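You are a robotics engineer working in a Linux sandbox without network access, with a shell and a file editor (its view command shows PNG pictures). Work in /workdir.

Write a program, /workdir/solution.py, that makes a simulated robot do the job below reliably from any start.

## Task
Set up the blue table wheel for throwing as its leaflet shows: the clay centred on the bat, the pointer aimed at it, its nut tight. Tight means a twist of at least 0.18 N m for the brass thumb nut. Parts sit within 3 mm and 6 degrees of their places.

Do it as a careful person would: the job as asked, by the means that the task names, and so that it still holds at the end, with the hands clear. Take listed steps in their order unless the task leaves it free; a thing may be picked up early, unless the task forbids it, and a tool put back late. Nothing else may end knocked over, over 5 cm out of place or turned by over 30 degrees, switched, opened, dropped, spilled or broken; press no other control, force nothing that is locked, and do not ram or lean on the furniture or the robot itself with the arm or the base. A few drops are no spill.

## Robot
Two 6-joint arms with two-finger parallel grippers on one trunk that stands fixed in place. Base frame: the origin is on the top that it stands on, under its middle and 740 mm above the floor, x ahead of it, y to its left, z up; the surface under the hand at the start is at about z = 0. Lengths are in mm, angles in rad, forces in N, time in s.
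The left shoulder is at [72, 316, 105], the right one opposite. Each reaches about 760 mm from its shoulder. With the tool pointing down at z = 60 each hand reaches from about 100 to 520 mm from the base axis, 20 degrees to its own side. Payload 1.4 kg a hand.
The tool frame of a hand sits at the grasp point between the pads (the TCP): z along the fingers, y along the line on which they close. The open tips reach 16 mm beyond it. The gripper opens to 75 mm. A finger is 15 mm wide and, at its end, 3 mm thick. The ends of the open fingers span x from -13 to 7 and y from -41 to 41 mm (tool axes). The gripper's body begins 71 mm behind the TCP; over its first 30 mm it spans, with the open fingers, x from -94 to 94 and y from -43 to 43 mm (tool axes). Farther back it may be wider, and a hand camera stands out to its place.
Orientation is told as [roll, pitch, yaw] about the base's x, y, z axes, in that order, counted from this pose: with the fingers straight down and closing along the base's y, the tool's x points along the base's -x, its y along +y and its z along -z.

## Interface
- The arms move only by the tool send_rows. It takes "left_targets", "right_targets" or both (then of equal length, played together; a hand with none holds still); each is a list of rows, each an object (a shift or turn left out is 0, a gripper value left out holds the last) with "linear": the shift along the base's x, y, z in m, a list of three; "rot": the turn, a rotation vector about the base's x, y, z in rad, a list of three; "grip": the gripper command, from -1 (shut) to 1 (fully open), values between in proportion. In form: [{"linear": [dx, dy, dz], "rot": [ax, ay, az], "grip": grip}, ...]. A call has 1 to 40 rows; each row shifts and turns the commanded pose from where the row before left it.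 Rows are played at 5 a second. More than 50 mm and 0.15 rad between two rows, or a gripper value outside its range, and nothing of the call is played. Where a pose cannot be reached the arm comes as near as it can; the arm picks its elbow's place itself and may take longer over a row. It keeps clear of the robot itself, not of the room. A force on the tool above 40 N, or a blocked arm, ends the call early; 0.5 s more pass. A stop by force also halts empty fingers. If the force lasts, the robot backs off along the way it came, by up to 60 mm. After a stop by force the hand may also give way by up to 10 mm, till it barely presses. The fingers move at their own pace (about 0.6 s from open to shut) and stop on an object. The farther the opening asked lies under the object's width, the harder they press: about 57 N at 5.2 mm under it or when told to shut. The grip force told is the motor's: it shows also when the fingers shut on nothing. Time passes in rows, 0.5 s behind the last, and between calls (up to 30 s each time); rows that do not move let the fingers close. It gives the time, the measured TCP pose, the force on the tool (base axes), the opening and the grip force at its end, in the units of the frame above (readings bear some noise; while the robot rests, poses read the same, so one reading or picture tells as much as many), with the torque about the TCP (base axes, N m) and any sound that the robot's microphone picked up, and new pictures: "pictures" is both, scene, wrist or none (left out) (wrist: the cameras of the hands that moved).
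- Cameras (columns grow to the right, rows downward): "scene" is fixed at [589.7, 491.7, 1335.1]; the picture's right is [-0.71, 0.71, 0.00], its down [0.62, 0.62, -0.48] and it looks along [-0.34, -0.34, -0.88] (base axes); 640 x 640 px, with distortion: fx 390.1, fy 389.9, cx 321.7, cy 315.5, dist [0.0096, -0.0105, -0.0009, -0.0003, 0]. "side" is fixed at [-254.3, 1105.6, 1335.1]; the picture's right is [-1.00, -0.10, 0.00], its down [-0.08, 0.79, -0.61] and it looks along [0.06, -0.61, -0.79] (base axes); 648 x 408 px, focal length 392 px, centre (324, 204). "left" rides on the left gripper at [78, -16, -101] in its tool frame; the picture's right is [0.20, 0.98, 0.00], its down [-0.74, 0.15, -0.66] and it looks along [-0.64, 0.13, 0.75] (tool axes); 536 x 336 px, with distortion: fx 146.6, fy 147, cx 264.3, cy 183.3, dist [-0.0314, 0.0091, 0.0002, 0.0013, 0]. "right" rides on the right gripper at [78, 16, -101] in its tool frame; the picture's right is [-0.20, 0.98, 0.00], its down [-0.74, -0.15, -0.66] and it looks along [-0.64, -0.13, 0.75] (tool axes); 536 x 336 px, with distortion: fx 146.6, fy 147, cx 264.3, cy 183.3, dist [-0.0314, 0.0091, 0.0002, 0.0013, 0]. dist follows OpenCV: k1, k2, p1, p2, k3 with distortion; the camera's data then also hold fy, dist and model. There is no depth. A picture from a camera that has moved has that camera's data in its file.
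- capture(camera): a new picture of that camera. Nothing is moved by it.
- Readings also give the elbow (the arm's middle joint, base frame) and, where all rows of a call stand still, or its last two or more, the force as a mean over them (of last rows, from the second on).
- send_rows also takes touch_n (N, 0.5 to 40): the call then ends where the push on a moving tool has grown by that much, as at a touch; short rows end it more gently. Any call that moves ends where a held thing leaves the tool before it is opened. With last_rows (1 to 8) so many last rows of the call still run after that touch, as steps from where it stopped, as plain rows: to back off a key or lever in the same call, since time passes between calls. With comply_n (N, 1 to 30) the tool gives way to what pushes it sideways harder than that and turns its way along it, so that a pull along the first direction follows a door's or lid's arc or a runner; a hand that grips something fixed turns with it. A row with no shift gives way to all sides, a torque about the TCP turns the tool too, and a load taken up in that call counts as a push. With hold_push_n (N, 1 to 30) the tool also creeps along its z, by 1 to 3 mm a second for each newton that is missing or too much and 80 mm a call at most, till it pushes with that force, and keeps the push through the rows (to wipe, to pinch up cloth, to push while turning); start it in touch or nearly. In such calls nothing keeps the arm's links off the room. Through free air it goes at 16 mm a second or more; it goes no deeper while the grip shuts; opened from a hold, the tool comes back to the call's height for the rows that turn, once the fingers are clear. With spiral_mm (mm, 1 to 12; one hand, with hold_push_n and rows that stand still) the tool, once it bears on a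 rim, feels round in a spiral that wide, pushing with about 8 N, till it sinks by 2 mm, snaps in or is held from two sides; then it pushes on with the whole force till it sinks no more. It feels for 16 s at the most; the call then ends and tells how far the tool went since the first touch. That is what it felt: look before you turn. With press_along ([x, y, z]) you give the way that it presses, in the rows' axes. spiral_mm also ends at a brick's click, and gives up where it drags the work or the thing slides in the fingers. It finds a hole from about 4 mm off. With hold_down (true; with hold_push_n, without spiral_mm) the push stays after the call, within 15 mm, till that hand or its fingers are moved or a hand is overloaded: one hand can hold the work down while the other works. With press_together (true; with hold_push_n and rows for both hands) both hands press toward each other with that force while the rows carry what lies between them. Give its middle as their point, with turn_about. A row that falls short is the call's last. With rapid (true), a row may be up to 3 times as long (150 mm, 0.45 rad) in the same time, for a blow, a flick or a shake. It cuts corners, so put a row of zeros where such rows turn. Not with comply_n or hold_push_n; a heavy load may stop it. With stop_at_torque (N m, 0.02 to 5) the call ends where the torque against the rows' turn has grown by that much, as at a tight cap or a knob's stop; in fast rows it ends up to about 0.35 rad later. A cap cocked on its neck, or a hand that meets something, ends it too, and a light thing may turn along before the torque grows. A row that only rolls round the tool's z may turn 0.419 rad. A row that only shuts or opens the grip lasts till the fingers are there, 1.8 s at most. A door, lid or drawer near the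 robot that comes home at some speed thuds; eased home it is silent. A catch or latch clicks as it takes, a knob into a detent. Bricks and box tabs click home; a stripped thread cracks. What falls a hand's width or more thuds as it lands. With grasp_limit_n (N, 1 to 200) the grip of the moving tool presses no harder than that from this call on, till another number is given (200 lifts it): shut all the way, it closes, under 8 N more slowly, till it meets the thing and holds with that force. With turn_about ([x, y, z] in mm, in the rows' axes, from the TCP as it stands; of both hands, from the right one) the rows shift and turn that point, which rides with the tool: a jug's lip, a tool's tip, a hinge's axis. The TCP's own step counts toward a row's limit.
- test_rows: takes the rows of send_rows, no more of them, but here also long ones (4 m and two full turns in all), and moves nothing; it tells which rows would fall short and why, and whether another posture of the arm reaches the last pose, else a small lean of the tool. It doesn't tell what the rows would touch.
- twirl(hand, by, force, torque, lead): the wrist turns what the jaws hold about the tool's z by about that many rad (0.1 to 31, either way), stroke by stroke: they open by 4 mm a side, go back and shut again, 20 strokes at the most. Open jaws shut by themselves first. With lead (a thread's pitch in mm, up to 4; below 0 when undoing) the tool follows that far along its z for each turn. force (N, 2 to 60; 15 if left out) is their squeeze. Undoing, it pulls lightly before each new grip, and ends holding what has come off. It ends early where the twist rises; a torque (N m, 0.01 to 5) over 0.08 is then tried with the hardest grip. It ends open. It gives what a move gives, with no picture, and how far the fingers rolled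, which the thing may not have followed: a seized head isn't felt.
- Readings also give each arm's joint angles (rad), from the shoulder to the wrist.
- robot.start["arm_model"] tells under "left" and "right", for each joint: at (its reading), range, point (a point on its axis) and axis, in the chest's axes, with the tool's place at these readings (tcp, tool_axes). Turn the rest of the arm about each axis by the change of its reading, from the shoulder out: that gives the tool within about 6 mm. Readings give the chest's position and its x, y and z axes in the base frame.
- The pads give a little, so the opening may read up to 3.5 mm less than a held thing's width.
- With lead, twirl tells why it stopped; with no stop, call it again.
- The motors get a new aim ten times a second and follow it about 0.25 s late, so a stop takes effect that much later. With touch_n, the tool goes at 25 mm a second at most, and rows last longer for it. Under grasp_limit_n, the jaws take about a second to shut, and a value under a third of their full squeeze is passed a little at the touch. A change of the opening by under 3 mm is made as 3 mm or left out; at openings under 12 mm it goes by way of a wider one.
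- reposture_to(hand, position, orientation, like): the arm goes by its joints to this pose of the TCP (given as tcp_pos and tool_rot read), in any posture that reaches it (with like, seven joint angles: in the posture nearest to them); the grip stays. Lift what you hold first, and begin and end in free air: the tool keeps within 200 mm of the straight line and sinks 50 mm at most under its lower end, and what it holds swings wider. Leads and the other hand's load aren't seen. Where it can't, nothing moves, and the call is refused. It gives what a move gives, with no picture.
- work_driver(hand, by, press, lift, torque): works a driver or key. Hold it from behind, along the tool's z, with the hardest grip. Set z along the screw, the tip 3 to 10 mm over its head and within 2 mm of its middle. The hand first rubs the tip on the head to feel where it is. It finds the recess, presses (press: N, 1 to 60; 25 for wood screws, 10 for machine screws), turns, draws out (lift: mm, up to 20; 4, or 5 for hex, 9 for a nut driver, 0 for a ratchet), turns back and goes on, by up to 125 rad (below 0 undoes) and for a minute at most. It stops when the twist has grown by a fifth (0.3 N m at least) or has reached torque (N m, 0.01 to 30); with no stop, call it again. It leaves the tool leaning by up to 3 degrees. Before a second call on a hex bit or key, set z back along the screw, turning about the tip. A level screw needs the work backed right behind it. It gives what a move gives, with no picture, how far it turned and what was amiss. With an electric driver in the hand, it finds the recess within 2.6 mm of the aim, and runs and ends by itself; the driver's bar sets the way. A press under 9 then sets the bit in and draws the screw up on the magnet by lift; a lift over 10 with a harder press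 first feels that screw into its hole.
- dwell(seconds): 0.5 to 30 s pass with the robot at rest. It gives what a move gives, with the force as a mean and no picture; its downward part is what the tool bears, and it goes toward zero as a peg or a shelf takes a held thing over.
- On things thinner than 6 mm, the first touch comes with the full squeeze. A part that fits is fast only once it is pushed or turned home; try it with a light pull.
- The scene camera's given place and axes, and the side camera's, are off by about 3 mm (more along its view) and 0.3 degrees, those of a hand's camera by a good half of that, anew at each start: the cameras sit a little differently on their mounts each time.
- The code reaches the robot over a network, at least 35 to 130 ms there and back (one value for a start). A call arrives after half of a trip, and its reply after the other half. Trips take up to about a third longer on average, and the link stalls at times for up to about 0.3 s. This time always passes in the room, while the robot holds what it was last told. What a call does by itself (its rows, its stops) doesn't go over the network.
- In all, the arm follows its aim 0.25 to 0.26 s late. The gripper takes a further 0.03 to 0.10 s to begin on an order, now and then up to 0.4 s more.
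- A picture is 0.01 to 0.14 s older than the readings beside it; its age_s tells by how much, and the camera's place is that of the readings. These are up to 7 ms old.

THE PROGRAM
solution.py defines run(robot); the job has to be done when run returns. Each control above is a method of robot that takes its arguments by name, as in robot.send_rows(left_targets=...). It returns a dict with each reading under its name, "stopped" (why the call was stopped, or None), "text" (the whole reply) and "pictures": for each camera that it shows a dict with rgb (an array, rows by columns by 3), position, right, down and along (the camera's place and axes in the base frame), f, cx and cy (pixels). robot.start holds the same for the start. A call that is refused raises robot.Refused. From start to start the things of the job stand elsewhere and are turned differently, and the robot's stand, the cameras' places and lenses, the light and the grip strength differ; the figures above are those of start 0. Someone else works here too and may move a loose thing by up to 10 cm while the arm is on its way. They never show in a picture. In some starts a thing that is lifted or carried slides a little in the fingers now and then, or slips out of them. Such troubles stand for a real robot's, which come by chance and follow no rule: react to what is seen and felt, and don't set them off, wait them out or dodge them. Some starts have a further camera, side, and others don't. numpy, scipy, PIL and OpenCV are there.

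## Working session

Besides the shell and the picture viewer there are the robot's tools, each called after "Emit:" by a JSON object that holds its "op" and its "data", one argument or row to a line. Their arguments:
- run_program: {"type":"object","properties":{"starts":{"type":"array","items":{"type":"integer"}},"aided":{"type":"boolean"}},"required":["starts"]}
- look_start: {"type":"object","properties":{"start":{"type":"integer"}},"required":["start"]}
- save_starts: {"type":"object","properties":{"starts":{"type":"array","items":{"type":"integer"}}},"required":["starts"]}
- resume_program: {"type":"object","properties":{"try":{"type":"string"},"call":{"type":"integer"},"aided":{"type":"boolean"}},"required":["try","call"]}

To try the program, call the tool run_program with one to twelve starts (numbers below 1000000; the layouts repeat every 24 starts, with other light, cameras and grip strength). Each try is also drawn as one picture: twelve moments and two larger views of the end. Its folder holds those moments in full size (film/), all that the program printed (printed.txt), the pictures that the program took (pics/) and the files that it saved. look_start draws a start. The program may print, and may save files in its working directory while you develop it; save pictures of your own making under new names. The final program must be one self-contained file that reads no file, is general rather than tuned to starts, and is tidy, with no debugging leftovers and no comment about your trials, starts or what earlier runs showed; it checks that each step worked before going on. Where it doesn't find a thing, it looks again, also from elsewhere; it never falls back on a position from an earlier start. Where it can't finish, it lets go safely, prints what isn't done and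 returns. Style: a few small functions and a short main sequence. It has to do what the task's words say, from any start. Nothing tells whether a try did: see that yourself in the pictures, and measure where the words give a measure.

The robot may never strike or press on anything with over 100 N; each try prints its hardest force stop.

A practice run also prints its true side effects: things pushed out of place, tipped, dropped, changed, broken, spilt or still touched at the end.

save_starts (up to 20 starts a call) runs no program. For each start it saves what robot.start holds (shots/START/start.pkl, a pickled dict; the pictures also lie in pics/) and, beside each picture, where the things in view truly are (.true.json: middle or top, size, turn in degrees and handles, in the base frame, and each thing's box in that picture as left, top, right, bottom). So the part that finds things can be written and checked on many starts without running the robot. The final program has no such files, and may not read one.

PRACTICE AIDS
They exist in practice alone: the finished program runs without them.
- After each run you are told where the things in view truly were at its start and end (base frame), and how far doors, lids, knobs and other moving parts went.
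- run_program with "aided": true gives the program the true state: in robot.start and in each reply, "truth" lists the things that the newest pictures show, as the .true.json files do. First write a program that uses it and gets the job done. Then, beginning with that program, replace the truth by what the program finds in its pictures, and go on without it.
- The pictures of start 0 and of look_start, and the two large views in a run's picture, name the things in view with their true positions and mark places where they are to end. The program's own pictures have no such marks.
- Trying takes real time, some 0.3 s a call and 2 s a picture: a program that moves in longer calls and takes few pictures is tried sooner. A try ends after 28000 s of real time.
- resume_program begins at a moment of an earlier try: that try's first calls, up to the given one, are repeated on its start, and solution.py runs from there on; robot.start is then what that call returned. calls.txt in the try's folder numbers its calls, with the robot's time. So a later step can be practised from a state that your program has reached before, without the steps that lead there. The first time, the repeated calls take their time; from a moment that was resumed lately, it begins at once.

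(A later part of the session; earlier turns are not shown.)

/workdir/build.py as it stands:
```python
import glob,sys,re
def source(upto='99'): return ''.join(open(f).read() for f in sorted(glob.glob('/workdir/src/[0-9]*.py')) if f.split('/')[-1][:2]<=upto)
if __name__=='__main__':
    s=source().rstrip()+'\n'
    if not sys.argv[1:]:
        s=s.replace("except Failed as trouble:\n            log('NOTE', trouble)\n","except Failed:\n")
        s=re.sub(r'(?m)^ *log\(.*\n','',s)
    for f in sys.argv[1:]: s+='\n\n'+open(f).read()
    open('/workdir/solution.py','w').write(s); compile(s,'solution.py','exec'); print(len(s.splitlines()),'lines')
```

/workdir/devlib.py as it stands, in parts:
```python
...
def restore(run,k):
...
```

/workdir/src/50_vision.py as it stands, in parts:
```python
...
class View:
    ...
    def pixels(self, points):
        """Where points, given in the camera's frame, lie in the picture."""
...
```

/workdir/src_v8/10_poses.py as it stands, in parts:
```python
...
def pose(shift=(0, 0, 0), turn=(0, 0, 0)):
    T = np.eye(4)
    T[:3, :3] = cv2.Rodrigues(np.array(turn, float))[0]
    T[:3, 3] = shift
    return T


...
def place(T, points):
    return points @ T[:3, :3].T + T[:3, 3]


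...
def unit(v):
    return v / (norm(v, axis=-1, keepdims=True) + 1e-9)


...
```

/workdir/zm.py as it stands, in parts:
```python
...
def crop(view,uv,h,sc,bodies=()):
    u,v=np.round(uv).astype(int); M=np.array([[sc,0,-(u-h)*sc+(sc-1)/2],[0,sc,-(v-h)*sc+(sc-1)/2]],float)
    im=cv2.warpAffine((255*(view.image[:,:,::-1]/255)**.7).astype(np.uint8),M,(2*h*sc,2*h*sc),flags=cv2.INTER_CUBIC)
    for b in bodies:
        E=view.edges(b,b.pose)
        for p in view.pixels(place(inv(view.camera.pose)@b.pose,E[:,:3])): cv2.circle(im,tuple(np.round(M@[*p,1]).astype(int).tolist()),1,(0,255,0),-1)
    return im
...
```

```bash
cd /workdir && python zm.py 054_start216 70 409 413 418 424 430; awk '/^410 /{p=1} /^432 /{p=0} p' runs/054_start216/log.txt | cut -c1-200;  awk '/^289 /{p=1} /^296 /{p=0} p' runs/054_start216/log.txt | cut -c1-240
```

```text
410 t1193.5 r n1 {'grasp_limit_n': 6} at [421.4   1.4  37.3] want [0. 0. 0.] lag [-0.3 -0.8 -0.9] F [ 0.6  0.1 -0.1] M [0.03, -0.02, -0.01] w 50.4 6.6  
411 t1194.5 r n2  at [420.    1.6  41.2] want [ 0.2 -0.   6.3] lag [-1.3  0.3 -2.1] F [-2.3 -1.7 -2.4] M [0.01, -0.03, -0.01] w 50.4 6.4  
412 t1195.4 r n1  at [420.    1.3  55.6] want [ 0.  -0.4 15. ] lag [ 0.2 -0.  -0.5] F [-1.5 -0.3 -2.2] M [0.0, 0.0, 0.03] w 50.4 6.7  
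   look413 r [-0.3 -0.3 -0.5 -0.1  0.1 -0. ] BALL*:0.63 whee:0.77 head:0.67 pan:0.55 pan:0.41 bat:0.76 rest:0.37 rack:0.64
   route 0.86 58.0
414 t1203.7 r n33  at [276.3  -6.2  45.5] want [-146.    -9.6  -11.2] lag [0.5 0.9 1.4] F [ 1.9  1.2 -1.2] M [0.03, 0.02, 0.02] w 50.4 6.7  
   look415 r [ 0.3 -0.4 -0.8  0.  -0.  -0. ] BALL*:0.54 whee:0.66 pan:0.82 rest:0.54 rack:0.70 post:0.79 nut:0.73
416 t1205.7 r n2 {'touch_n': 15} at [275.   -8.   38.4] want [ 0.  -0.4 -6.7] lag [-1.6 -0.7  0.3] F [ 1.8  0.6 -1.5] M [0.0, 0.05, -0.01] w 50.4 6.6  
417 t1206.4 r n1 {'touch_n': 15} at [275.7  -8.   38.6] want [ 1.1  0.5 -0.2] lag [-0.4 -0.5  0.4] F [-0.3 -1.1 -1.8] M [0.03, 0.02, -0.01] w 50.4 6.9  
   look418 r [-0.   0.  -0.1  0.  -0.1  0.1] BALL*:0.59 whee:0.61 rest:0.50 rack:0.79 post:0.78 nut:0.91
419 t1208.4 r n2 {'touch_n': 15} at [276.8  -6.6  35.7] want [ 0.8  0.8 -6.4] lag [0.3 0.6 3.6] F [0.7 0.4 6.5] M [-0.01, 0.1, 0.02] w 50.4 6.6  
420 t1209.1 r n1 {'touch_n': 15} at [277.8  -6.5  33.9] want [-0.2 -0.4 -2.5] lag [1.2 0.6 0.7] F [ 0.  -0.4  6.9] M [0.0, 0.09, -0.02] w 50.6 7.7  
421 t1210.0 r n1 {'touch_n': 15} at [277.7  -6.4  32.1] want [-0.7 -0.4 -1.1] lag [ 0.6  0.6 -0.7] F [-1.1 -0.9  5.2] M [0.04, -0.03, -0.04] w 50.6 7.5  
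422 t1210.8 r n1 {'touch_n': 15} at [277.7  -6.3  32.2] want [-0.7 -0.6 -0. ] lag [0.7 0.7 0.1] F [-0.8 -0.5  5.6] M [0.04, 0.03, -0.01] w 50.6 7.7  
423 t1211.5 r n1 {'touch_n': 15} at [277.7  -6.7  32. ] want [-0.6 -0.5 -0.1] lag [ 0.6  0.1 -0.1] F [-1.8 -0.8  5.6] M [0.04, 0.0, 0.02] w 50.4 7.9  
   look424 r [ 0.2  0.7  0.7  0.1 -0.2  0.1] BALL*:0.55([-3.9 -0.  -0.5]6.7) whee:0.55 rest:0.53 rack:0.76 post:0.83
425 t1213.5 r n4 {'touch_n': 3} at [278.2  -5.9  32.6] want [-1.9 -1.3 -7.4] lag [2.2 1.3 7.3] F [-0.1 -1.5 -1.6] M [0.0, 0.03, -0.02] w 50.4 7.1 stopped in row 2 (right hand): the force on the tool c
   look426 r [-0.1 -0.4 -0.3 -0.   0.  -0.1] BALL*:0.51 whee:0.49 rest:0.58 rack:0.75 post:0.86
   left [ 4.11 -1.24  6.52]
427 t1215.2 r n1  at [278.   -6.8  32.6] want [ 0. -0.  1.] lag [-0.1 -0.6 -0.7] F [-1.8 -0.3 -2.1] M [0.0, -0.03, 0.0] w 50.4 7.3  
   SEAT [ 3.94 -1.83  6.84 -4.36 -5.   -0.02]
428 t1216.2 r n1  at [278.1  -5.8  34.1] want [0. 0. 0.] lag [-0.1  0.9  1.3] F [-0.1 -1.8 -0.7] M [0.02, 0.01, -0.01] w 74.4 0.1  
429 t1217.9 r n6  at [278.2  -5.8  81.6] want [ 0.5 -1.3 50.1] lag [ 0.2  0.3 -2.6] F [-0.3 -1.1 -0.7] M [0.03, -0.02, -0.02] w 74.4 0.1  
   look430 r [-0.   0.4 -0.6  0.1 -0.   0. ] BALL:0.33 whee:0.68 pan:0.90 pan:0.86 rest:0.53 rack:0.74 post:0.74 nut:0.39
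   FREE [ 0.  0.  0.  0.  0. -0.]
NOTE the ball is not where it was put
   route 1.0 188.0
431 t1223.0 r n17  at [240.2  -9.9 184.6] want [-34.1  -6.3 103.8] lag [-0.5 -0.3  0.6] F [-0.3  2.3  1. ] M [-0.01, -0.01, -0.04] w 74.4 0.0  
   watch right 4.96 [240.7  -9.4 183.5   0.  155.    0. ]
   look432 r [-1.9 -0.4  0.2 -0.2  0.1  0.3] whee:0.73 head:0.17 pan:0.49 pan:0.55 bat:0.49!5 rest:0.57 rack:0.68 pin:0.09 pin:0.12 nut:0.56
   route 1.0 189.0
433 t1231.5 r n33  at [279.  -48.6 185.1] want [ 40.1 -34.5  -4.3] lag [ 0.6 -1.5  1.6] F [-1.5 -0.2 -1.7] M [-0.01, 0.0, -0.03] w 74.4 0.2  
   watch right 4.96 [ 278.4  -47.1  183.5 -113.4  113.4   25.1]
   look434 r [-0.8  0.5 -0.1 -0.   0.   0.2] whee:0.60 head:0.74 pan:0.67 pan:0.64 bat:0.76 rest:0.49 rack:0.96 pin:0.94
   route 0.87 240.0
435 t1241.3 r n40  at [ 329.1 -424.1  241.4] want [  43.7 -385.    53.9] lag [-0.   1.3 -0.9] F [-1.1  0.4 -1.1] M [-0.02, -0.01, 0.02] w 74.4 0.2  
436 t1242.1 r n1  at [ 329.1 -424.1  241.4] want [-0.  -0.1  0. ] lag [ 0.   0.1 -0. ] F [-0.3 -0.5 -1.1] M [-0.03, 0.04, -0.02] w 74.4 0.1  
   route 1.0 238.0
437 t1250.6 l n40  at [289.8  30.8 183.2] want [ -40.  -387.3  -54.8] lag [-0.5  1.3 -0.8] F [ 0.   0.1 -0.6] M [0.02, 0.01, 0.03] w 74.9 0.1  
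438 t1252.4 l n6  at [288.4  28.1 184. ] want [-2.1 -2.5 -0.4] lag [ 0.7 -0.2  1.3] F [-1.1  1.  -0.8] M [-0.04, 0.0, 0.0] w 74.9 0.1  
   watch left 4.96 [288.2  27.  183.5 128.8  98.8 -28.6]
   look439 l [0.2 0.9 0.3 0.1 0.1 0.2] pan:0.08 rest:0.61 rack:0.80 post:0.83 nut:0.68
      try 0.06 [280.   -9.1   3.8  -0.   -0.  -60.3] 83 0.6 True
      try 0.0 [280.1 -11.    8.4  -1.6  -6.2 -56.9] 97 0.69 False
      try 0.06 [279.4 -10.    4.7  -0.   -0.    7.8] 87 0.62 True
      try 0.0 [279.9 -10.2   8.4  -2.4  -3.9   8.7] 95 0.67 False
      try 0.06 [279.9  -9.2   3.8  -0.    0.  118.7] 84 0.6 True
      try 0.0 [280.9 -10.8   8.5  -9.6  -0.2 119.5] 99 0.7 False
      try 0.06 [280.1  -9.2   3.7  -0.    0.  152.3] 80 0.58 True
      try 0.0 [280.  -10.7   8.6  -6.4   3.5 151.9] 100 0.71 False
      try 0.06 [279.3 -10.    4.7  -0.   -0.  -29.3] 87 0.62 True
      try 0.0 [280.2 -10.7   8.5  -2.3  -5.6 -27.8] 98 0.69 False
   HUNT ball 3 [278.  -9.   0.] 50 -> 0.62 [279.4 -10.    4.7  -0.   -0.    7.8] 8s
   route 1.0 239.0
440 t1270.2 l n40  at [331.1 421.6 240.1] want [ 42.3 387.   55. ] lag [ 0.6 -1.5 -1.8] F [-0.2 -0.2 -1. ] M [0.02, -0.02, -0.03] w 74.9 0.0  
441 t1271.9 l n6  at [329.8 424.7 241.3] want [-1.3  2.3  0.4] lag [0.  0.8 0.8] F [1.  0.1 1.7] M [-0.04, -0.02, 0.0] w 74.9 0.0  
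   route 0.86 241.0
442 t1280.6 r n40  at [ 337.  -104.8  149.9] want [ 14.  329.4 -89.7] lag [-0.2 -1.4  2.2] F [2.8 1.6 0.2] M [-0.03, 0.02, -0.05] w 74.4 0.0  
443 t1286.4 r n26  at [247.7  -2.5  94.1] want [-92.5 106.2 -53.2] lag [0.4 0.4 0.1] F [ 0.1  0.  -0.2] M [-0.03, 0.03, -0.04] w 74.4 0.1  
   watch right 4.92 [ 247.6   -1.5   91.9 -177.6   23.4    7.8]
   look444 r [ 0.   1.3 -0.4  0.2  0.1  0.1] whee:0.52 head:0.37 pan:0.68 pan:0.47 bat:0.47
   route 1.0 98.0
445 t1291.5 r n17  at [294.6 -24.4  93.6] want [ 45.3 -25.7  -4.5] lag [ 0.3  0.7 -1.9] F [ 1.8  1.7 -0.4] M [-0.01, -0.02, 0.0] w 74.4 0.1  
   watch right 4.85 [ 294.4  -25.    95.5 -144.5   59.8   52.6]
   look446 r [-0.5  0.8  0.3 -0.   0.1  0.1] whee:0.79 head:0.94 pan:0.64 pan:0.79 bat:0.83 rest:0.44 pin:0.54
      try 0.06 [280.4  -9.    2.9  -0.    0.  -56.4] 138 0.5 True
      try 0.0 [279.9  -9.5   6.3  -1.2  -1.6 -54. ] 150 0.55 False
      try 0.06 [280.3  -9.    3.   -0.    0.   -0.1] 139 0.51 True
      try 0.0 [280.6  -9.1   6.5  -0.3  -3.7   0.1] 149 0.54 False
      try 0.06 [280.4  -9.    3.   -0.    0.   29.8] 141 0.52 True
      try 0.0 [281.2  -9.2   6.5  -2.9  -5.   32.6] 147 0.53 True
      try 0.06 [280.4  -9.    3.   -0.    0.  -22.7] 138 0.5 True
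      try 0.0 [280.4  -9.4   6.4  -1.1  -2.9 -20.3] 151 0.55 False
      try 0.06 [280.4  -9.1   2.9  -0.   -0.  -92.4] 141 0.51 True
      try 0.0 [280.7  -9.2   6.5   1.8  -4.9 -90.6] 148 0.54 True
   HUNT ball 5 [279. -10.   0.] 10 -> 0.52 [280.4  -9.    3.   -0.    0.   29.8] 8s
   route 1.0 242.0
447 t1309.4 r n40  at [154.9 -78.4 236.2] want [-132.2  -58.4  149.8] lag [-2.   0.7  0.4] F [-0.4 -0.2  0.8] M [0.03, -0.03, -0.02] w 74.4 0.0  
448 t1310.7 r n4  at [155.3 -78.6 236.5] want [-0.2 -0.1  0.5] lag [ 0.7 -0.2 -0.2] F [-0.3  0.9 -0.1] M [0.01, 0.04, 0.0] w 74.4 0.0  
   watch right 4.51 [157.4 -79.3 236.7 -36.4 136.   13.3]
   look449 r [-0.6  0.1 -0.1 -0.  -0.1  0.1] whee:0.59 head:0.71 pan:0.61 pan:0.58 bat:0.82 rest:0.66 rack:0.79 post:0.81 nut:0.69
   route 1.0 242.0
450 t1316.9 r n22  at [ 228.9 -197.7  192.7] want [  70.5 -120.   -53.7] lag [ 0.7 -0.8 -0.1] F [ 0.7 -0.1  1. ] M [-0.04, 0.02, 0.01] w 74.4 0.0  
   watch right 4.3 [ 228.2 -197.   192.8  -79.5  103.6   41.4]
   look451 r [-0.8 -0.1  0.2  0.1 -0.   0.2] whee:0.68 pan:0.74 pan:0.58 rest:0.66 rack:0.69 post:0.65 nut:0.79
   route 0.99 242.0
452 t1326.0 r n37  at [ 329.1 -423.7  242.5] want [  95.  -231.9   51.5] lag [0.  1.8 0.1] F [-0.6  1.4 -0.3] M [0.03, -0.01, 0.06] w 74.4 0.0  
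   route 1.0 242.0
453 t1331.8 l n26  at [177.9  90.3 236. ] want [-147.  -327.5   -2.9] lag [-1.9  0.8 -0.8] F [ 0.2  0.4 -0.1] M [0.01, 0.01, 0.01] w 74.9 0.0  
   watch left 4.26 [179.6  89.3 236.7  54.3 131.  -19.7]
   look454 l [-0.5  0.2 -0.1  0.   0.   0.1] whee:0.78 head:0.63 pan:0.90 pan:0.65 bat:0.91 rest:0.76 pin:0.88 pin:0.66
      try 0.15 [377.6 225.5 123.4   0.1  -0.    0. ] 1 0.06 True
      try 0.06 [284.  -10.5   2.    0.   -0.  122.6] 46 0.43 True
      try 0.0 [281.4  -9.9   6.9  -0.5  -0.5 120.4] 60 0.58 False
      try 0.06 [283.5 -10.4   2.3   0.   -0.   66.8] 47 0.44 True
      try 0.0 [280.   -9.8   9.1  -3.   -0.5  65.7] 58 0.58 False
      try 0.06 [ 283.6  -10.5    2.1   -0.    -0.  -149.3] 46 0.43 True
      try 0.0 [ 279.8   -9.1    9.1    2.1    0.  -147.8] 59 0.59 False
   HUNT ball 3 [278.  -9.   0.] 110 -> 0.44 [283.5 -10.4   2.3   0.   -0.   66.8] 8s
   route 1.0 243.0
455 t1346.7 l n26  at [330.  424.3 244.1] want [148.2 327.4   4.6] lag [ 0.9 -1.1  1.7] F [-1.  -1.1 -1. ] M [0.03, -0.01, -0.01] w 74.9 0.1  
   route 0.87 241.0
456 t1355.4 r n40  at [277.4  17.1  95.8] want [ -46.3  453.2 -141.9] lag [-0.5 -1.7  1. ] F [1.1 1.2 0.4] M [-0.05, -0.01, 0.03] w 74.4 0.0  
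457 t1357.1 r n6  at [274.6  19.5  93.4] want [-3.   2.6 -2.8] lag [ 0.1 -0.1  0.5] F [-0.1  0.   0.4] M [-0.01, -0.01, -0.01] w 74.4 0.1  
   watch right 5.39 [ 275.    21.3   91.9 -140.3  107.7    6.1]
   look458 r [ 0.8  0.   0.3  0.1 -0.  -0.3] whee:0.58 pan:0.80 pan:0.56 rest:0.42
   route 0.89 241.0
459 t1366.9 r n40  at [ 330.4 -422.5  241.4] want [  51.9 -453.8  144.1] lag [-0.6  0.6 -1.8] F [ 1.2  0.4 -0.7] M [-0.03, 0.03, 0.02] w 74.4 0.0  
460 t1368.7 r n6  at [ 328.2 -425.1  239.9] want [-1.9 -2.3 -0.9] lag [-0.4 -0.3 -0.6] F [ 0.7 -0.8  0.9] M [0.01, 0.01, 0.01] w 74.4 0.1  
   route 0.86 242.0
461 t1377.3 l n40  at [315.4  27.8 117.7] want [ -13.4 -389.7 -121.9] lag [-1.9  0.5 -0.8] F [-0.1  2.   0.1] M [0.03, -0.01, 0.05] w 74.9 0.1  
462 t1381.2 l n17  at [282.2 -10.7  97.3] want [-34.9 -39.1 -19.4] lag [2.2 0.7 0. ] F [ 0.9 -1.3 -0.2] M [0.0, 0.04, 0.01] w 74.9 0.0  
   watch left 5.23 [282.  -11.9  98.1 154.3  63.9 -34.2]
   look463 l [ 0.2  0.3 -0.6  0.1  0.   0. ] whee:0.18 rest:0.50 rack:0.89 post:0.90 nut:0.80
      try 0.06 [280.7  -9.4   3.2  -0.   -0.  116.7] 90 0.39 True
      try 0.0 [280.1  -9.9   8.4  -4.1   0.8 116.3] 117 0.5 False
      try 0.06 [ 281.8   -9.6    2.7    0.    -0.  -178.7] 96 0.41 True
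      try 0.0 [279.8  -9.4   8.4  -2.1   0.8 177.3] 117 0.5 False
      try 0.06 [ 281.9   -9.7    2.6    0.    -0.  -149.8] 99 0.42 True
      try 0.0 [ 280.1   -8.8    8.5    3.6    1.6 -153.6] 117 0.5 False
      try 0.06 [281.8  -9.6   2.7   0.   -0.  -65.2] 96 0.41 True
      try 0.0 [279.   -9.    8.4   0.1   0.9 -69.8] 118 0.5 False
      try 0.06 [281.8  -9.6   2.6  -0.   -0.   94.5] 99 0.42 True
      try 0.0 [280.7 -10.4   8.5  -7.2  -0.2  93.2] 127 0.54 False
   HUNT ball 5 [284. -10.   0.] 10 -> 0.42 [281.8  -9.6   2.6  -0.   -0.   94.5] 8s
   route 0.96 243.0
464 t1398.9 l n40  at [353.1 409.7 240.6] want [ 70.6 415.2 138.5] lag [-0.2 -1.6 -0.2] F [1.4 0.  0.9] M [-0.01, 0.02, -0.01] w 74.9 0.1  
465 t1403.2 l n18  at [317.2 447.4 242.3] want [-35.   36.2   1.8] lag [-0.1  0.6  0.4] F [-0.9 -0.6 -1.7] M [-0.01, -0.03, 0.0] w 74.9 0.0  
   look466 l [-0.6  0.2  0.3  0.   0.   0.1] whee:0.95 head:0.90 pan:0.99 pan:0.87 bat:0.96 pin:0.92 poin:0.86
   route 1.0 239.0
467 t1408.1 l n16  at [483.1 300.2 211.2] want [ 164.2 -144.7  -33.1] lag [-0.4  0.2  1.2] F [0.5 0.1 0.8] M [0.0, -0.03, 0.0] w 74.9 0.1  
   look468 l [ 0.1  0.4  0.5  0.1 -0.1  0. ] whee:0.80 head:0.73 pan:0.93 bat:0.91 rest:0.58 poin:0.82
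   route 1.0 238.0
469 t1411.6 l n10  at [355.9 273.5 240.5] want [-126.5  -25.3   31.3] lag [ 0.1 -0.6 -1.8] F [1.4 0.6 2.4] M [-0.02, 0.01, -0.04] w 74.9 0.0  
   look470 l [-0.5  0.7  0.1  0.   0.1  0.2] whee:0.81 head:0.86 pan:0.93 pan:0.89 bat:0.90 rest:0.69 pin:0.92 pin:0.75 poin:0.83
   route 1.0 241.0
471 t1416.6 l n17  at [250.4  72.7 243.1] want [-103.1 -196.3    4.4] lag [-0.4  0.2  0.8] F [ 0.7 -0.2 -1. ] M [0.01, 0.04, -0.01] w 74.9 0.2  
   look472 l [ 0.3  0.1  0.   0.  -0.1  0.2] whee:0.79 head:0.68 pan:0.93 pan:0.84 bat:0.87 rest:0.70 rack:0.74 pin:0.81 pin:0.79 post:0.86
   route 1.0 242.0
473 t1423.6 l n27  at [330.6 425.7 242.6] want [ 77.5 344.8  -3.1] lag [1.5 0.2 0.3] F [ 0.4 -0.1  1.4] M [0.03, -0.01, -0.01] w 74.9 0.1  
   route 1.0 243.0
474 t1429.2 r n25  at [270.6 -89.3 243.1] want [-51.9 341.    5.5] lag [ 1.5 -0.1  0.8] F [-0.8 -0.3 -1.3] M [-0.02, 0.01, 0.01] w 74.4 0.0  
   look475 r [ 0.6  0.1 -0.  -0.  -0.1 -0. ] whee:0.69 head:0.13 pan:0.63 pan:0.38 bat:0.70 rest:0.53 rack:0.79 post:0.74 nut:0.73
   route 1.0 244.0
476 t1433.4 r n13  at [ 377.2 -243.4  242. ] want [ 104.8 -157.8   -5.3] lag [-1.1  0.4  1.1] F [-1.7  0.4 -2.2] M [0.0, 0.0, 0.02] w 74.4 0.0  
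   look477 r [-0.4  1.1  0.1 -0.1 -0.   0.2] whee:0.72 pan:0.84 pan:0.82 bat:0.75 rest:0.62 rack:0.72 post:0.74 nut:0.77
   route 1.0 240.0
478 t1439.2 r n19  at [258.9 -10.4 149.2] want [-118.1  238.5  -86.6] lag [-0.2 -0.4 -0.4] F [0.3 1.1 0.8] M [0.04, 0.03, 0.01] w 74.4 0.0  
   watch right 5.07 [259.1 -10.  149.5   0.  155.    0. ]
   look479 r [-0.4 -1.   0.4 -0.1  0.1  0.2] whee:0.74 head:0.20 pan:0.45 pan:0.40 bat:0.57!8 rest:0.54 rack:0.62 pin:0.16 pin:0.15 nut:0.64
   route 1.0 153.0
480 t1446.5 r n27  at [275.7 -32.3 148.3] want [ 18.4 -18.5  -1.4] lag [ 0.4 -1.2 -1.3] F [0.5 1.7 1.4] M [-0.04, -0.04, -0.04] w 74.4 0.1  
   watch right 5.07 [275.3 -31.1 149.5 -96.7 126.   21.4]
   look481 r [-0.1  0.8 -0.5 -0.  -0.1  0.1] whee:0.64 head:0.75 pan:0.75 pan:0.49 bat:0.72 rest:0.47 rack:0.83 pin:0.70 pin:0.96 post:0.91
   route 0.92 241.0
482 t1455.4 r n35  at [ 330.4 -424.1  243. ] want [  47.6 -402.2   89.7] lag [1.3 1.4 0.6] F [0.7 0.3 0.9] M [-0.01, 0.04, -0.01] w 74.4 0.1  
   route 1.0 239.0
483 t1464.0 l n40  at [288.8  15.2 150.7] want [ -41.2 -404.4  -88.7] lag [-0.2  1.6  0.4] F [ 1.2 -2.2  0.7] M [0.06, 0.0, -0.01] w 74.9 0.0  
484 t1465.7 l n6  at [286.6  11.3 150.9] want [-2.3 -2.5 -0.6] lag [ 0.2 -1.4  0.9] F [-1.3  1.2  0.3] M [0.03, 0.0, 0.03] w 74.9 0.0  
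   watch left 5.07 [286.7  11.1 149.5 128.8  98.8 -28.6]
   look485 l [-0.3  0.2  0.4 -0.   0.   0.1] rest:0.61 rack:0.86 post:0.82 nut:0.83
      try 0.06 [281.1  -9.7   3.5  -0.    0.  -24.7] 72 0.45 True
      try 0.0 [280.3 -10.6   9.2  -2.4  -4.  -27.2] 100 0.62 False
      try 0.06 [281.2  -9.6   3.3  -0.   -0.  -84.3] 74 0.47 True
      try 0.0 [280.4 -10.8   9.4  -0.8  -6.  -86.8] 102 0.63 False
      try 0.06 [280.9  -9.8   3.6  -0.   -0.  -57.2] 75 0.47 True
      try 0.0 [280.1 -10.9   9.4  -2.5  -4.3 -55.5] 101 0.63 False
      try 0.06 [281.2  -9.8   3.3  -0.    0.    7.6] 69 0.44 True
      try 0.0 [280.3 -10.7   9.2  -3.7  -2.8   6.1] 103 0.64 False
< truncated lines 170-232 >
....42 True
      try 0.0 [ 280.7  -10.8    8.9    3.7   -6.7 -148.5] 98 0.61 False
      try 0.06 [280.8  -9.2   3.2  -0.   -0.  -29.3] 73 0.46 True
      try 0.0 [280.5 -10.5   8.9  -1.9  -4.6 -30.3] 97 0.6 False
      try 0.06 [280.8  -9.4   3.2  -0.   -0.   32. ] 73 0.46 True
      try 0.0 [280.5 -10.9   9.   -5.3  -2.3  32.9] 98 0.6 False
      try 0.06 [280.7  -9.4   3.3  -0.   -0.   61.7] 73 0.46 True
      try 0.0 [280.6 -10.7   8.8  -5.1  -1.4  62.7] 99 0.61 False
      try 0.06 [280.7  -9.1   3.4  -0.   -0.  125.3] 70 0.44 True
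      try 0.0 [280.2 -10.6   9.   -4.9   2.1 125.3] 100 0.62 False
   HUNT ball 3 [281. -16.   0.] 25 -> 0.46 [280.7  -9.4   3.3  -0.   -0.   61.7] 6s
   route 1.0 239.0
515 t1604.7 l n40  at [336.7 412.9 240.1] want [ 44.3 403.4  86.3] lag [ 0.9 -1.6  0.3] F [-0.5  0.1 -1.6] M [0.0, -0.02, -0.01] w 74.9 0.1  
516 t1607.4 l n11  at [330.4 424.6 242. ] want [-6.5 10.7  2.6] lag [ 0.4  0.7 -0.6] F [-0.2 -0.3 -1.3] M [-0.03, -0.02, -0.01] w 74.9 0.1  
   route 0.86 241.0
517 t1616.1 r n40  at [ 338.  -104.1  148.9] want [ 13.6 330.7 -90. ] lag [-0.8 -1.   1.3] F [-0.9 -1.1 -1.2] M [-0.04, 0.0, 0.01] w 74.4 0.1  
518 t1621.9 r n26  at [249.2  -1.6  93.6] want [-92.7 106.5 -53.3] lag [1.  0.2 0.4] F [0.2 0.1 0.8] M [-0.02, -0.03, -0.07] w 74.4 0.1  
   watch right 5.24 [ 249.    -0.9   91.9 -177.6   23.4    7.8]
   look519 r [-0.   1.9 -0.7  0.2  0.   0.2] whee:0.56 head:0.31 pan:0.70!5 pan:0.49 bat:0.47
   route 1.0 243.0
520 t1631.7 r n40  at [ 369.1 -333.   223.6] want [ 121.7 -344.8  124.3] lag [-0.7  1.1  0. ] F [ 1.9 -0.1  0.7] M [0.01, 0.02, 0.0] w 74.4 0.1  
521 t1637.5 r n26  at [ 327.5 -424.2  240.7] want [-43.9 -92.8  18.1] lag [-0.9  0.1 -1.6] F [0.6 0.5 1.1] M [0.02, 0.04, 0.0] w 74.4 0.1  
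   route 1.0 254.0
522 t1644.6 l n32  at [269.3   9.8  96.2] want [ -59.8 -411.  -144.1] lag [-0.8  0.8  0.6] F [-0.2 -0.2  0.4] M [0.02, 0.06, -0.02] w 74.9 0.0  
   watch left 5.0 [270.1   9.   95.5  71.6 124.  -26.1]
   look523 l [ 0.7 -0.  -0.3 -0.  -0.   0.1] whee:0.77 pan:0.94 pan:0.95 rest:0.72 rack:0.95 post:0.84 nut:0.99
      try 0.06 [ 280.8   -9.5    3.7   -0.    -0.  -146.3] 129 0.44 True
      try 0.0 [ 280.3  -10.6    8.1    0.5   -6.6 -145.6] 172 0.58 False
      try 0.06 [280.6  -9.6   3.5  -0.   -0.  -36.5] 129 0.45 True
      try 0.0 [280.2 -10.5   8.2  -3.9  -2.8 -34.2] 172 0.58 False
      try 0.06 [280.5  -9.5   3.5  -0.    0.   90.8] 127 0.44 True
      try 0.0 [280.1 -10.5   8.4  -5.5   3.2  90.8] 172 0.58 False
      try 0.06 [280.7  -9.5   3.5   0.   -0.  -83.9] 128 0.44 True
      try 0.0 [280.1 -10.5   8.   -2.5  -4.1 -85.5] 167 0.57 False
      try 0.06 [280.7  -9.5   3.4  -0.    0.  123.6] 122 0.42 True
      try 0.0 [280.1 -10.4   8.   -3.6   3.7 123. ] 171 0.58 False
   HUNT ball 5 [281.  -9.   0.] 10 -> 0.45 [280.6  -9.6   3.5  -0.   -0.  -36.5] 8s
   route 0.99 245.0
524 t1660.6 l n32  at [329.3 423.9 241.3] want [ 58.8 411.  143.6] lag [ 0.2 -1.5 -1. ] F [-0.2  0.1 -1.3] M [0.0, 0.02, 0.01] w 74.9 0.1  
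   route 1.0 267.0
525 t1668.4 r n36  at [248.   53.1 261. ] want [-74.  486.5  28.5] lag [ 0.2 -1.  -0.7] F [ 1.1 -1.3 -1.1] M [0.0, 0.01, -0.02] w 74.4 0.0  
   watch right 4.61 [247.3  54.2 261.3 -88.3 115.   32.1]
   look526 r [ 1.2 -0.7 -0.3 -0.1 -0.2 -0. ] whee:0.65 head:0.17 pan:0.70 pan:0.65 bat:0.64 rest:0.36 pin:0.64 pin:0.93
   route 1.0 266.0
527 t1672.7 r n13  at [323.6   8.2 225. ] want [ 72.6 -44.2 -44. ] lag [1.3 1.4 1.9] F [-0.3 -0.1  1. ] M [-0.01, -0.04, -0.05] w 74.4 0.0  
   watch right 3.87 [ 322.3    6.8  223.1 -108.    82.9   56.2]
   look528 r [-0.1  0.8  0.6  0.2 -0.1  0.1] whee:0.67 head:0.66 pan:0.67 pan:0.66 bat:0.72 pin:0.94 pin:0.66
   route 0.31 280.0
529 t1682.3 r n31  at [173.3 109.7 259.3] want [-149.4   97.5   46.6] lag [-0.9 -0.5 -2. ] F [0.  2.7 1.3] M [-0.04, 0.04, 0.05] w 74.4 0.1  
   watch right 3.64 [174.1 110.4 261.3 -36.4 136.   13.3]
   look530 r [-1.6 -0.  -0.3 -0.1 -0.   0.3] whee:0.49 head:0.32 pan:0.60 pan:0.60 bat:0.61 rest:0.61 rack:0.70 pin:0.77 pin:0.80
      try 0.15 [377.6 225.4 123.4   0.1  -0.1   0.1] 3 0.1 True
      try 0.06 [285.9 -11.5   0.1  -0.    0.   21.3] 28 0.48 True
      try 0.0 [277.9  -8.5  10.6   0.    1.   22.5] 42 0.68 False
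      try 0.06 [285.8 -11.5   0.1  -0.   -0.   -0.4] 30 0.51 True
      try 0.0 [277.6  -8.8  11.   -1.7   1.1   1.3] 42 0.68 False
      try 0.06 [ 286.3  -11.8    0.1   -0.    -0.  -158.5] 29 0.49 True
      try 0.0 [ 281.5  -10.5    6.    -2.2   -3.1 -157.7] 37 0.61 False
      try 0.06 [ 286.2  -11.7    0.1   -0.    -0.  -111.8] 29 0.49 True
      try 0.0 [ 280.9  -10.     6.9   -1.4   -0.7 -110.5] 38 0.62 False
      try 0.06 [286.2 -11.7   0.1  -0.    0.  123.2] 29 0.49 True
      try 0.0 [279.7  -9.8   7.8   1.5   2.9 121.4] 39 0.64 False
   HUNT ball 3 [278. 171.   0.] 90 -> 0.51 [285.8 -11.5   0.1  -0.   -0.   -0.4] 7s
   route 0.26 293.0
531 t1701.5 r n40  at [ 329.9 -423.   245.4] want [ 154.4 -538.4  -27. ] lag [-1.6 -0.3  1.1] F [ 1.3 -0.6  1.2] M [0.03, 0.04, -0.04] w 74.4 0.1  
532 t1703.2 r n6  at [ 328.  -425.5  243.6] want [-2.5 -2.7 -2. ] lag [0.5 0.2 0.2] F [1.9 0.1 1.4] M [0.0, 0.04, -0.03] w 74.4 0.1  
   route 0.86 239.0
533 t1711.9 l n40  at [320.2  39.  127. ] want [  -7.3 -378.6 -111.5] lag [-1.1  0.9  1.1] F [ 0.8 -1.   0.5] M [0.02, 0.02, 0.0] w 74.9 0.1  
534 t1716.7 l n21  at [257.5 -26.3  93.6] want [-62.9 -65.9 -32. ] lag [1.2 0.7 0.6] F [0.1 0.1 0.9] M [0.0, -0.02, 0.01] w 74.9 0.1  
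   watch left 5.26 [257.4 -27.9  91.9 172.5  46.2  -7.5]
   look535 l [ 0.3  0.2 -0.   0.   0.   0. ] whee:0.57 rack:0.84 post:0.81 nut:0.89
   route 0.92 240.0
536 t1726.5 l n40  at [366.2 364.7 229.7] want [106.2 386.1 131.2] lag [ 0.3 -1.5 -1.2] F [ 0.5 -0.4  0.6] M [0.0, 0.04, 0.03] w 74.9 0.2  
537 t1731.2 l n21  at [329.  423.5 239.9] want [-35.6  57.6  11.5] lag [-0.5 -0.4 -1.1] F [1.1 1.2 0.3] M [-0.02, -0.02, 0.0] w 74.9 0.0  
   route 0.94 244.0
538 t1739.2 r n36  at [280.9 -32.4  95.7] want [ -41.8  404.7 -142.9] lag [ 0.6 -0.3  0.1] F [-0.4  0.2  1.2] M [-0.03, 0.01, -0.02] w 74.4 0.0  
   watch right 5.0 [280.3 -32.   95.5 -88.3 115.   32.1]
   look539 r [ 0.9 -0.4  0.3 -0.  -0.1 -0.2] whee:0.74 head:0.92 pan:0.74 pan:0.34 bat:0.93 rest:0.57 rack:0.73 pin:0.98 pin:0.28
      try 0.06 [278.6  -8.2   5.7  -0.    0.   61.9] 111 0.59 False
      try 0.0 [278.7  -9.3   9.   -2.5   2.   63.5] 109 0.59 False
      try 0.06 [278.7  -8.2   5.7  -0.1   0.   29.1] 109 0.58 False
      try 0.0 [278.5  -9.7   8.8  -4.1   2.7  30.8] 110 0.59 False
      try 0.06 [278.4  -8.    5.8  -0.    0.   91.3] 104 0.56 False
      try 0.0 [277.9  -9.2   8.9   0.2   4.9  86.7] 112 0.6 False
      try 0.06 [ 278.9   -7.8    5.7   -0.    -0.1 -155.3] 107 0.57 False
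      try 0.0 [ 277.9   -9.1    8.9   -5.    -2.6 -151.5] 112 0.6 False
      try 0.06 [ 278.9   -7.9    5.8   -0.    -0.  -121.1] 107 0.57 False
      try 0.0 [ 278.7   -9.7    8.9   -3.2   -4.5 -117. ] 109 0.59 False
   HUNT ball 5 [286. -12.   0.] 10 -> 0 [ 272.7  -13.3    7.9    0.4   -0.3 -119.9] 6s
   route 1.0 246.0
540 t1754.0 r n36  at [ 329.  -423.6  242.9] want [  41.9 -403.8  141.9] lag [-0.1  1.6  0.4] F [ 1.  -1.   1.2] M [0.02, 0.01, 0.02] w 74.4 0.0  
   route 1.0 236.0
541 t1762.8 l n40  at [ 192.3 -104.1  214.8] want [-132.4 -519.8  -20.2] lag [-1.1  0.2  1. ] F [ 0.   2.2 -1.3] M [-0.02, -0.01, 0.0] w 74.9 0.0  
   watch left 4.1 [ 193.3 -104.3  213.7   54.3  131.   -19.7]
   look542 l [-0.1 -0.7 -0.2 -0.1 -0.1 -0. ] RACK:0.80 whee:0.63 pan:0.70 pan:0.95 rest:0.64 post:0.80 nut:0.81
   route 1.0 217.0
543 t1769.1 l n23  at [310.5 -72.9 214. ] want [113.4  31.4  -3.2] lag [0.9 0.2 0.2] F [-2.3  1.5 -0.8] M [-0.01, -0.03, 0.03] w 74.9 0.0  
   watch left 3.85 [309.6 -73.1 213.7 118.9  91.2 -43.3]
   look544 l [-1.  -0.7 -0.1 -0.1  0.1 -0.2] RACK:0.80 post:0.87 nut:0.86
   route 1.0 214.0
545 t1774.0 l n16  at [224.7  10.3 124.3] want [-83.7  78.8 -90.6] lag [-0.2 -0.4 -1.6] F [ 0.9 -1.   0.1] M [0.0, 0.04, -0.02] w 74.9 0.0  
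   watch left 3.4 [224.8  10.6 126.   70.5  91.9 -49.4]
   look546 l [-0.3 -0.3 -0.4 -0.   0.3  0. ] RACK:0.74 whee:0.50 pan:0.52 rest:0.64 post:0.81
   HUNT ball 3 [ 278. -189.    0.] 90 -> 0 [ 278.8   -9.     7.8    0.4   -0.3 -119. ] 5s
   route 1.0 213.0
547 t1784.3 l n16  at [130.2 106.4 213.8] want [-96.  101.2  90.7] lag [ 0.6 -0.6  0.1] F [-0.1 -0.2 -0.7] M [-0.02, -0.05, -0.01] w 74.9 0.1  
   watch left 4.16 [129.6 106.9 213.7 118.9  91.2 -43.3]
   look548 l [ 0.3 -0.  -0.4  0.1  0.1  0.2] whee:0.35 pan:0.42 rest:0.68 rack:0.82
   route 1.0 239.0
549 t1793.8 l n40  at [327.9 422.  242.5] want [197.8 307.8  25.9] lag [-1.7 -0.3  0.2] F [-1.1 -0.7 -1.4] M [-0.01, 0.03, -0.01] w 74.9 0.0  
550 t1795.6 l n6  at [327.7 426.2 243.3] want [-0.5  3.2  0. ] lag [0.3 0.9 0.8] F [0.2 0.  1.2] M [-0.01, 0.02, -0.03] w 74.9 0.0  
   route 0.77 337.0
551 t1805.0 r n33  at [  38.4 -115.9  214.2] want [-284.5  320.8  -18. ] lag [ 0.3 -2.1  0.1] F [0.6 0.6 0.9] M [0.01, 0.03, 0.03] w 74.4 0.1  
   watch right 4.11 [  38.2 -113.7  213.7  -71.6  124.    26.1]
   look552 r [ 0.4 -0.   0.1  0.  -0.1 -0.1] rack:0.68
   route 0.94 222.0
553 t1810.3 r n19  at [ 130.7 -124.8  212.8] want [ 92.1 -12.5  -7.7] lag [ 1.1  1.  -0.8] F [0.6 0.  1. ] M [0.0, -0.03, -0.07] w 74.4 0.1  
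   watch right 3.6 [ 129.6 -125.8  213.7 -118.9   91.2   43.3]
   look554 r [-0.4  0.2  0.1  0.1 -0.1  0.2] whee:0.70 pan:0.70!6 pan:0.56 rest:0.55
      try 0.06 [281.  -11.5   4.    0.    0.  -84.5] 52 0.43 True
      try 0.0 [280.  -10.6   9.4   2.5  -0.7 -86.2] 64 0.53 False
      try 0.06 [ 280.8  -11.4    3.9    0.    -0.  -172.9] 51 0.42 True
      try 0.0 [ 278.4   -7.2   12.6   -0.3    1.5 -172.7] 61 0.51 False
      try 0.06 [281.2 -11.2   3.9   0.    0.   97.6] 51 0.43 True
      try 0.0 [279.9 -11.    9.3  -2.   -1.  100. ] 64 0.53 False
      try 0.06 [280.8 -10.2   3.9   0.    0.    3.3] 47 0.4 True
      try 0.0 [280.1 -11.7   9.3  -2.4  -2.7   6.4] 63 0.52 False
      try 0.06 [280.5 -10.2   4.    0.   -0.   64.6] 47 0.4 True
      try 0.0 [280.  -10.9   9.3  -1.1  -1.6  63.7] 65 0.54 False
   HUNT ball 3 [98. -9.  0.] 90 -> 0.43 [281.  -11.5   4.    0.    0.  -84.5] 9s
   route 1.0 213.0
555 t1828.5 r n39  at [313.4 -10.9  93.2] want [ 177.8  112.1 -121.5] lag [-0.3  0.6  1.3] F [-1.4 -1.7 -0.5] M [0.0, 0.0, 0.0] w 74.4 0.1  
   watch right 5.39 [313.8 -11.5  91.9   0.  175.    0. ]
   look556 r [-0.3  1.  -0.5  0.1 -0.   0.1] whee:0.60 head:0.72 pan:0.85 pan:0.55 bat:0.83 rest:0.52 rack:0.67 pin:0.76 nut:0.66
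   route 1.0 99.0
557 t1838.3 r n40  at [280.6 -12.9  96.7] want [-32.5   4.4   5.3] lag [ 0.7 -1.6 -1.2] F [-0.9 -0.2 -0.4] M [-0.04, -0.02, -0.01] w 74.4 0.1  
558 t1840.5 r n8  at [280.8 -11.3  97.5] want [-0.6  1.4  0.2] lag [0.7 0.2 0.7] F [-0.3 -0.2 -0.9] M [-0.02, -0.02, -0.01] w 74.4 0.0  
   watch right 5.23 [ 279.5  -10.    98.1 -154.3   63.9   34.2]
   look559 r [-0.2 -0.2  0.2 -0.   0.1 -0.1] whee:0.64 head:0.39 pan:0.66 pan:0.62 bat:0.72 rest:0.41 pin:0.43 pin:0.69
      try 0.06 [280.9 -10.9   3.5  -0.    0.  154.6] 110 0.43 True
      try 0.0 [279.5 -10.    7.7   0.4   0.1 153.2] 139 0.54 False
      try 0.06 [280.6 -11.2   3.8  -0.   -0.  -25.1] 113 0.45 True
      try 0.0 [280.7 -12.3   7.9  -6.9  -4.6 -28.2] 139 0.54 False
      try 0.06 [ 280.5  -11.     3.5    0.     0.  -118.2] 114 0.45 True
      try 0.0 [ 280.7  -11.9    7.9   -1.4   -8.2 -116.6] 138 0.54 False
      try 0.06 [281.  -10.9   3.6   0.    0.  119.7] 111 0.44 True
      try 0.0 [280.8 -11.7   8.   -7.4   4.7 120.4] 138 0.54 False
      try 0.06 [280.4 -11.    3.6   0.    0.  -61.2] 116 0.45 True
      try 0.0 [281.  -12.    7.7  -3.4  -6.9 -59.5] 137 0.53 False
   HUNT ball 5 [281. -11.   0.] 10 -> 0.45 [280.4 -11.    3.6   0.    0.  -61.2] 8s
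   route 1.0 219.0
560 t1858.2 r n40  at [332.4 -10.6 207.1] want [ 55.   -6.2 115.4] lag [-2.4  0.6 -1.3] F [1.9 1.9 1.6] M [-0.05, 0.02, 0.02] w 74.4 0.1  
561 t1860.9 r n11  at [335.6  -8.6 213.1] want [3.1 1.7 5.6] lag [-0.1  0.1  0.5] F [-0.6 -1.2 -0.2] M [0.01, 0.0, 0.0] w 74.4 0.0  
   watch right 4.61 [338.   -9.4 213.7   0.  140.    0. ]
   look562 r [ 0.3 -0.3  0.1  0.1 -0.  -0.2] REST:0.55 RACK:0.69 whee:0.63 head:0.65 pan:0.82 pan:0.61 bat:0.70 pin:0.67 post:0.80 nut:0.66
   route 1.0 218.0
563 t1867.6 r n23  at [ 399.1 -114.2  214.1] want [  65.  -104.2   -5.6] lag [ 0.9 -0.5  0.3] F [-0.9 -0.4 -1.4] M [0.0, 0.01, -0.02] w 74.4 0.1  
   watch right 4.36 [ 398.2 -113.7  213.7  -71.6  124.    26.1]
   look564 r [-0.1  0.2  0.2  0.  -0.   0.1] REST:0.65 RACK:0.76 whee:0.71 head:0.65 pan:0.63 pan:0.57 bat:0.74 pin:0.82 post:0.67
   route 0.87 239.0
565 t1875.7 r n31  at [ 330.2 -424.5  241.4] want [ -76.  -317.7   26.2] lag [ 1.1  1.  -1. ] F [ 0.4 -1.   0.9] M [0.03, 0.04, 0.0] w 74.4 0.1  
   route 1.0 240.0
566 t1883.5 l n36  at [426.1 108.1 213.6] want [  98.1 -314.1  -29.5] lag [-1.   1.5 -0.2] F [ 2.5 -0.2 -0.1] M [0.01, 0.0, 0.01] w 74.9 0.0  
   watch left 4.1 [427.3 106.9 213.7  88.3 115.  -32.1]
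   look567 l [ 0.6  1.2 -0.4  0.   0.1  0.2] REST:0.73 RACK:0.92 whee:0.91 pan:0.95 pan:0.96 bat:0.92 post:0.86
   HUNT ball 3 [458.  -9.   0.] 90 -> 0 [278.7  -9.1   0.    0.    0.  -59.4] 5s
FAILED the ball is lost
568 t1890.7 r n1  at [ 330.3 -424.8  240.9] want [0. 0. 0.] lag [0. 0. 0.] F [ 1.2 -0.5  1.4] M [0.03, -0.04, 0.05] w 74.4 0.0  
569 t1891.4 l n1  at [426.1 108.1 213.5] want [0. 0. 0.] lag [0. 0. 0.] F [ 1.1 -1.3  1.3] M [-0.01, 0.0, 0.01] w 74.9 0.0  
   route 1.0 239.0
570 t1899.3 l n36  at [329.7 423.3 242.3] want [-95.9 312.1  28.7] lag [ 0.6 -2.1 -0.1] F [-0.6  0.7 -0.1] M [-0.01, -0.04, -0.01] w 74.9 0.1  
289 t666.0 l n5 {'touch_n': 10} at [417.3   1.3  42.8] want [  2.2   2.7 -27.6] lag [-1.5 -1.2  5.6] F [-1.3  0.6  0. ] M [0.01, 0.01, 0.0] w 74.9 0.0 stopped in row 5 (left hand): the force on the tool changed by as much as was asked; the 
290 t667.1 l n1 {'touch_n': 10} at [417.3   1.5  42.2] want [ 1.7  1.  -5.6] lag [-1.7 -0.9  5. ] F [-1.8  1.1  2.5] M [-0.05, 0.02, 0.0] w 74.9 0.0 stopped in row 1 (left hand): the force on the tool changed by as much as was asked; the co
291 t667.9 l n1  at [417.3   1.5  42.2] want [0. 0. 0.] lag [0. 0. 0.] F [-0.9  0.6  2. ] M [-0.05, 0.01, -0.01] w 74.9 0.1  
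292 t669.4 l n5  at [417.3   1.5  88.9] want [ 0.2  0.9 50. ] lag [ 0.1 -0.1 -3.3] F [ 0.   1.1 -1.5] M [-0.01, -0.03, 0.03] w 74.9 0.1  
NOTE the ball cannot be reached so
   route 0.92 258.0
293 t676.9 l n33  at [329.4 428.3 244.3] want [-90.1 418.7 150.2] lag [1.  1.3 2. ] F [ 1.  -0.1  1.7] M [-0.01, 0.0, 0.02] w 74.9 0.1  
   route 1.0 242.0
294 t683.7 r n31  at [385.5  -7.6 191.2] want [ 61.1 421.6 -50. ] lag [-0.8 -0.4  0.9] F [-0.8 -1.3 -0.8] M [-0.02, 0.01, 0.03] w 74.9 0.1  
   watch right 4.96 [386.3  -7.3 190.3 -20.3 153.8   4.5]
   look295 r [ 1.  -1.1 -0.6  0.   0.  -0.1] REST:0.48([-1.1  0.4 -0. ]0.1) RACK:0.68 whee:0.53 head:0.77 pan:0.87 pan:0.68 bat:0.70 pin:0.54 pin:0.77 post:0.67 nut:0.80
   route 1.0 193.0
```

View /workdir/v/z.png

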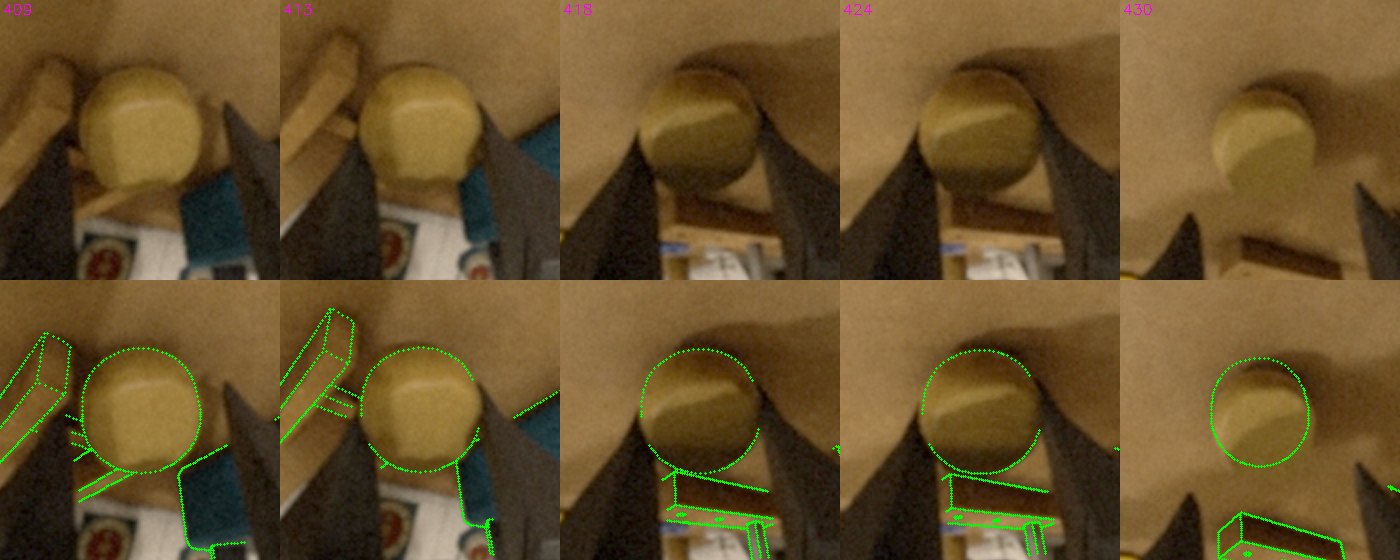

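```bash
cd /workdir && cat > zb.py <<'E'
import sys; from zm import *
run,h,p=sys.argv[1],int(sys.argv[2]),np.array([float(x) for x in sys.argv[3].split(',')]); ims=[]
for k in sys.argv[4:]:
    c,arm,view,wanted=restore(run,int(k)); Q=place(inv(view.camera.pose),p); uv=view.pixels(Q); hh=int(h*150/Q[2]); sc=max(1,140//hh)
    A=cv2.resize(crop(view,uv,hh,sc),(280,280)); e=unit(view.camera.pose[:3,3]-p); cv2.putText(A,f'{k} az{np.degrees(np.arctan2(e[1],e[0])):.0f} el{np.degrees(np.arcsin(e[2])):.0f}',(2,14),0,.5,(255,0,255)); ims.append(A)
ims+=[ims[0]*0]*(-len(ims)%5)
cv2.imwrite('v/z.png',np.vstack([np.hstack(ims[i:i+5]) for i in range(0,len(ims),5)]))
E
python zb.py 054_start216 55 280,-10,25 444 446 458 463 519 523 535 539 556 559; cp v/z.png v/z1.png;  python zb.py 054_start216 55 423,3,25 273 275 284 286 402; python -c "
import cv2,numpy as np; cv2.imwrite('v/z.png',np.vstack([cv2.imread('v/z1.png'),cv2.imread('v/z.png')]))"; ls runs/054_start216/film
```

```text
00_0s.png
01_54s.png
02_104s.png
03_167s.png
04_270s.png
05_397s.png
06_649s.png
07_905s.png
08_1148s.png
09_1355s.png
10_1673s.png
11_1899s.png
```

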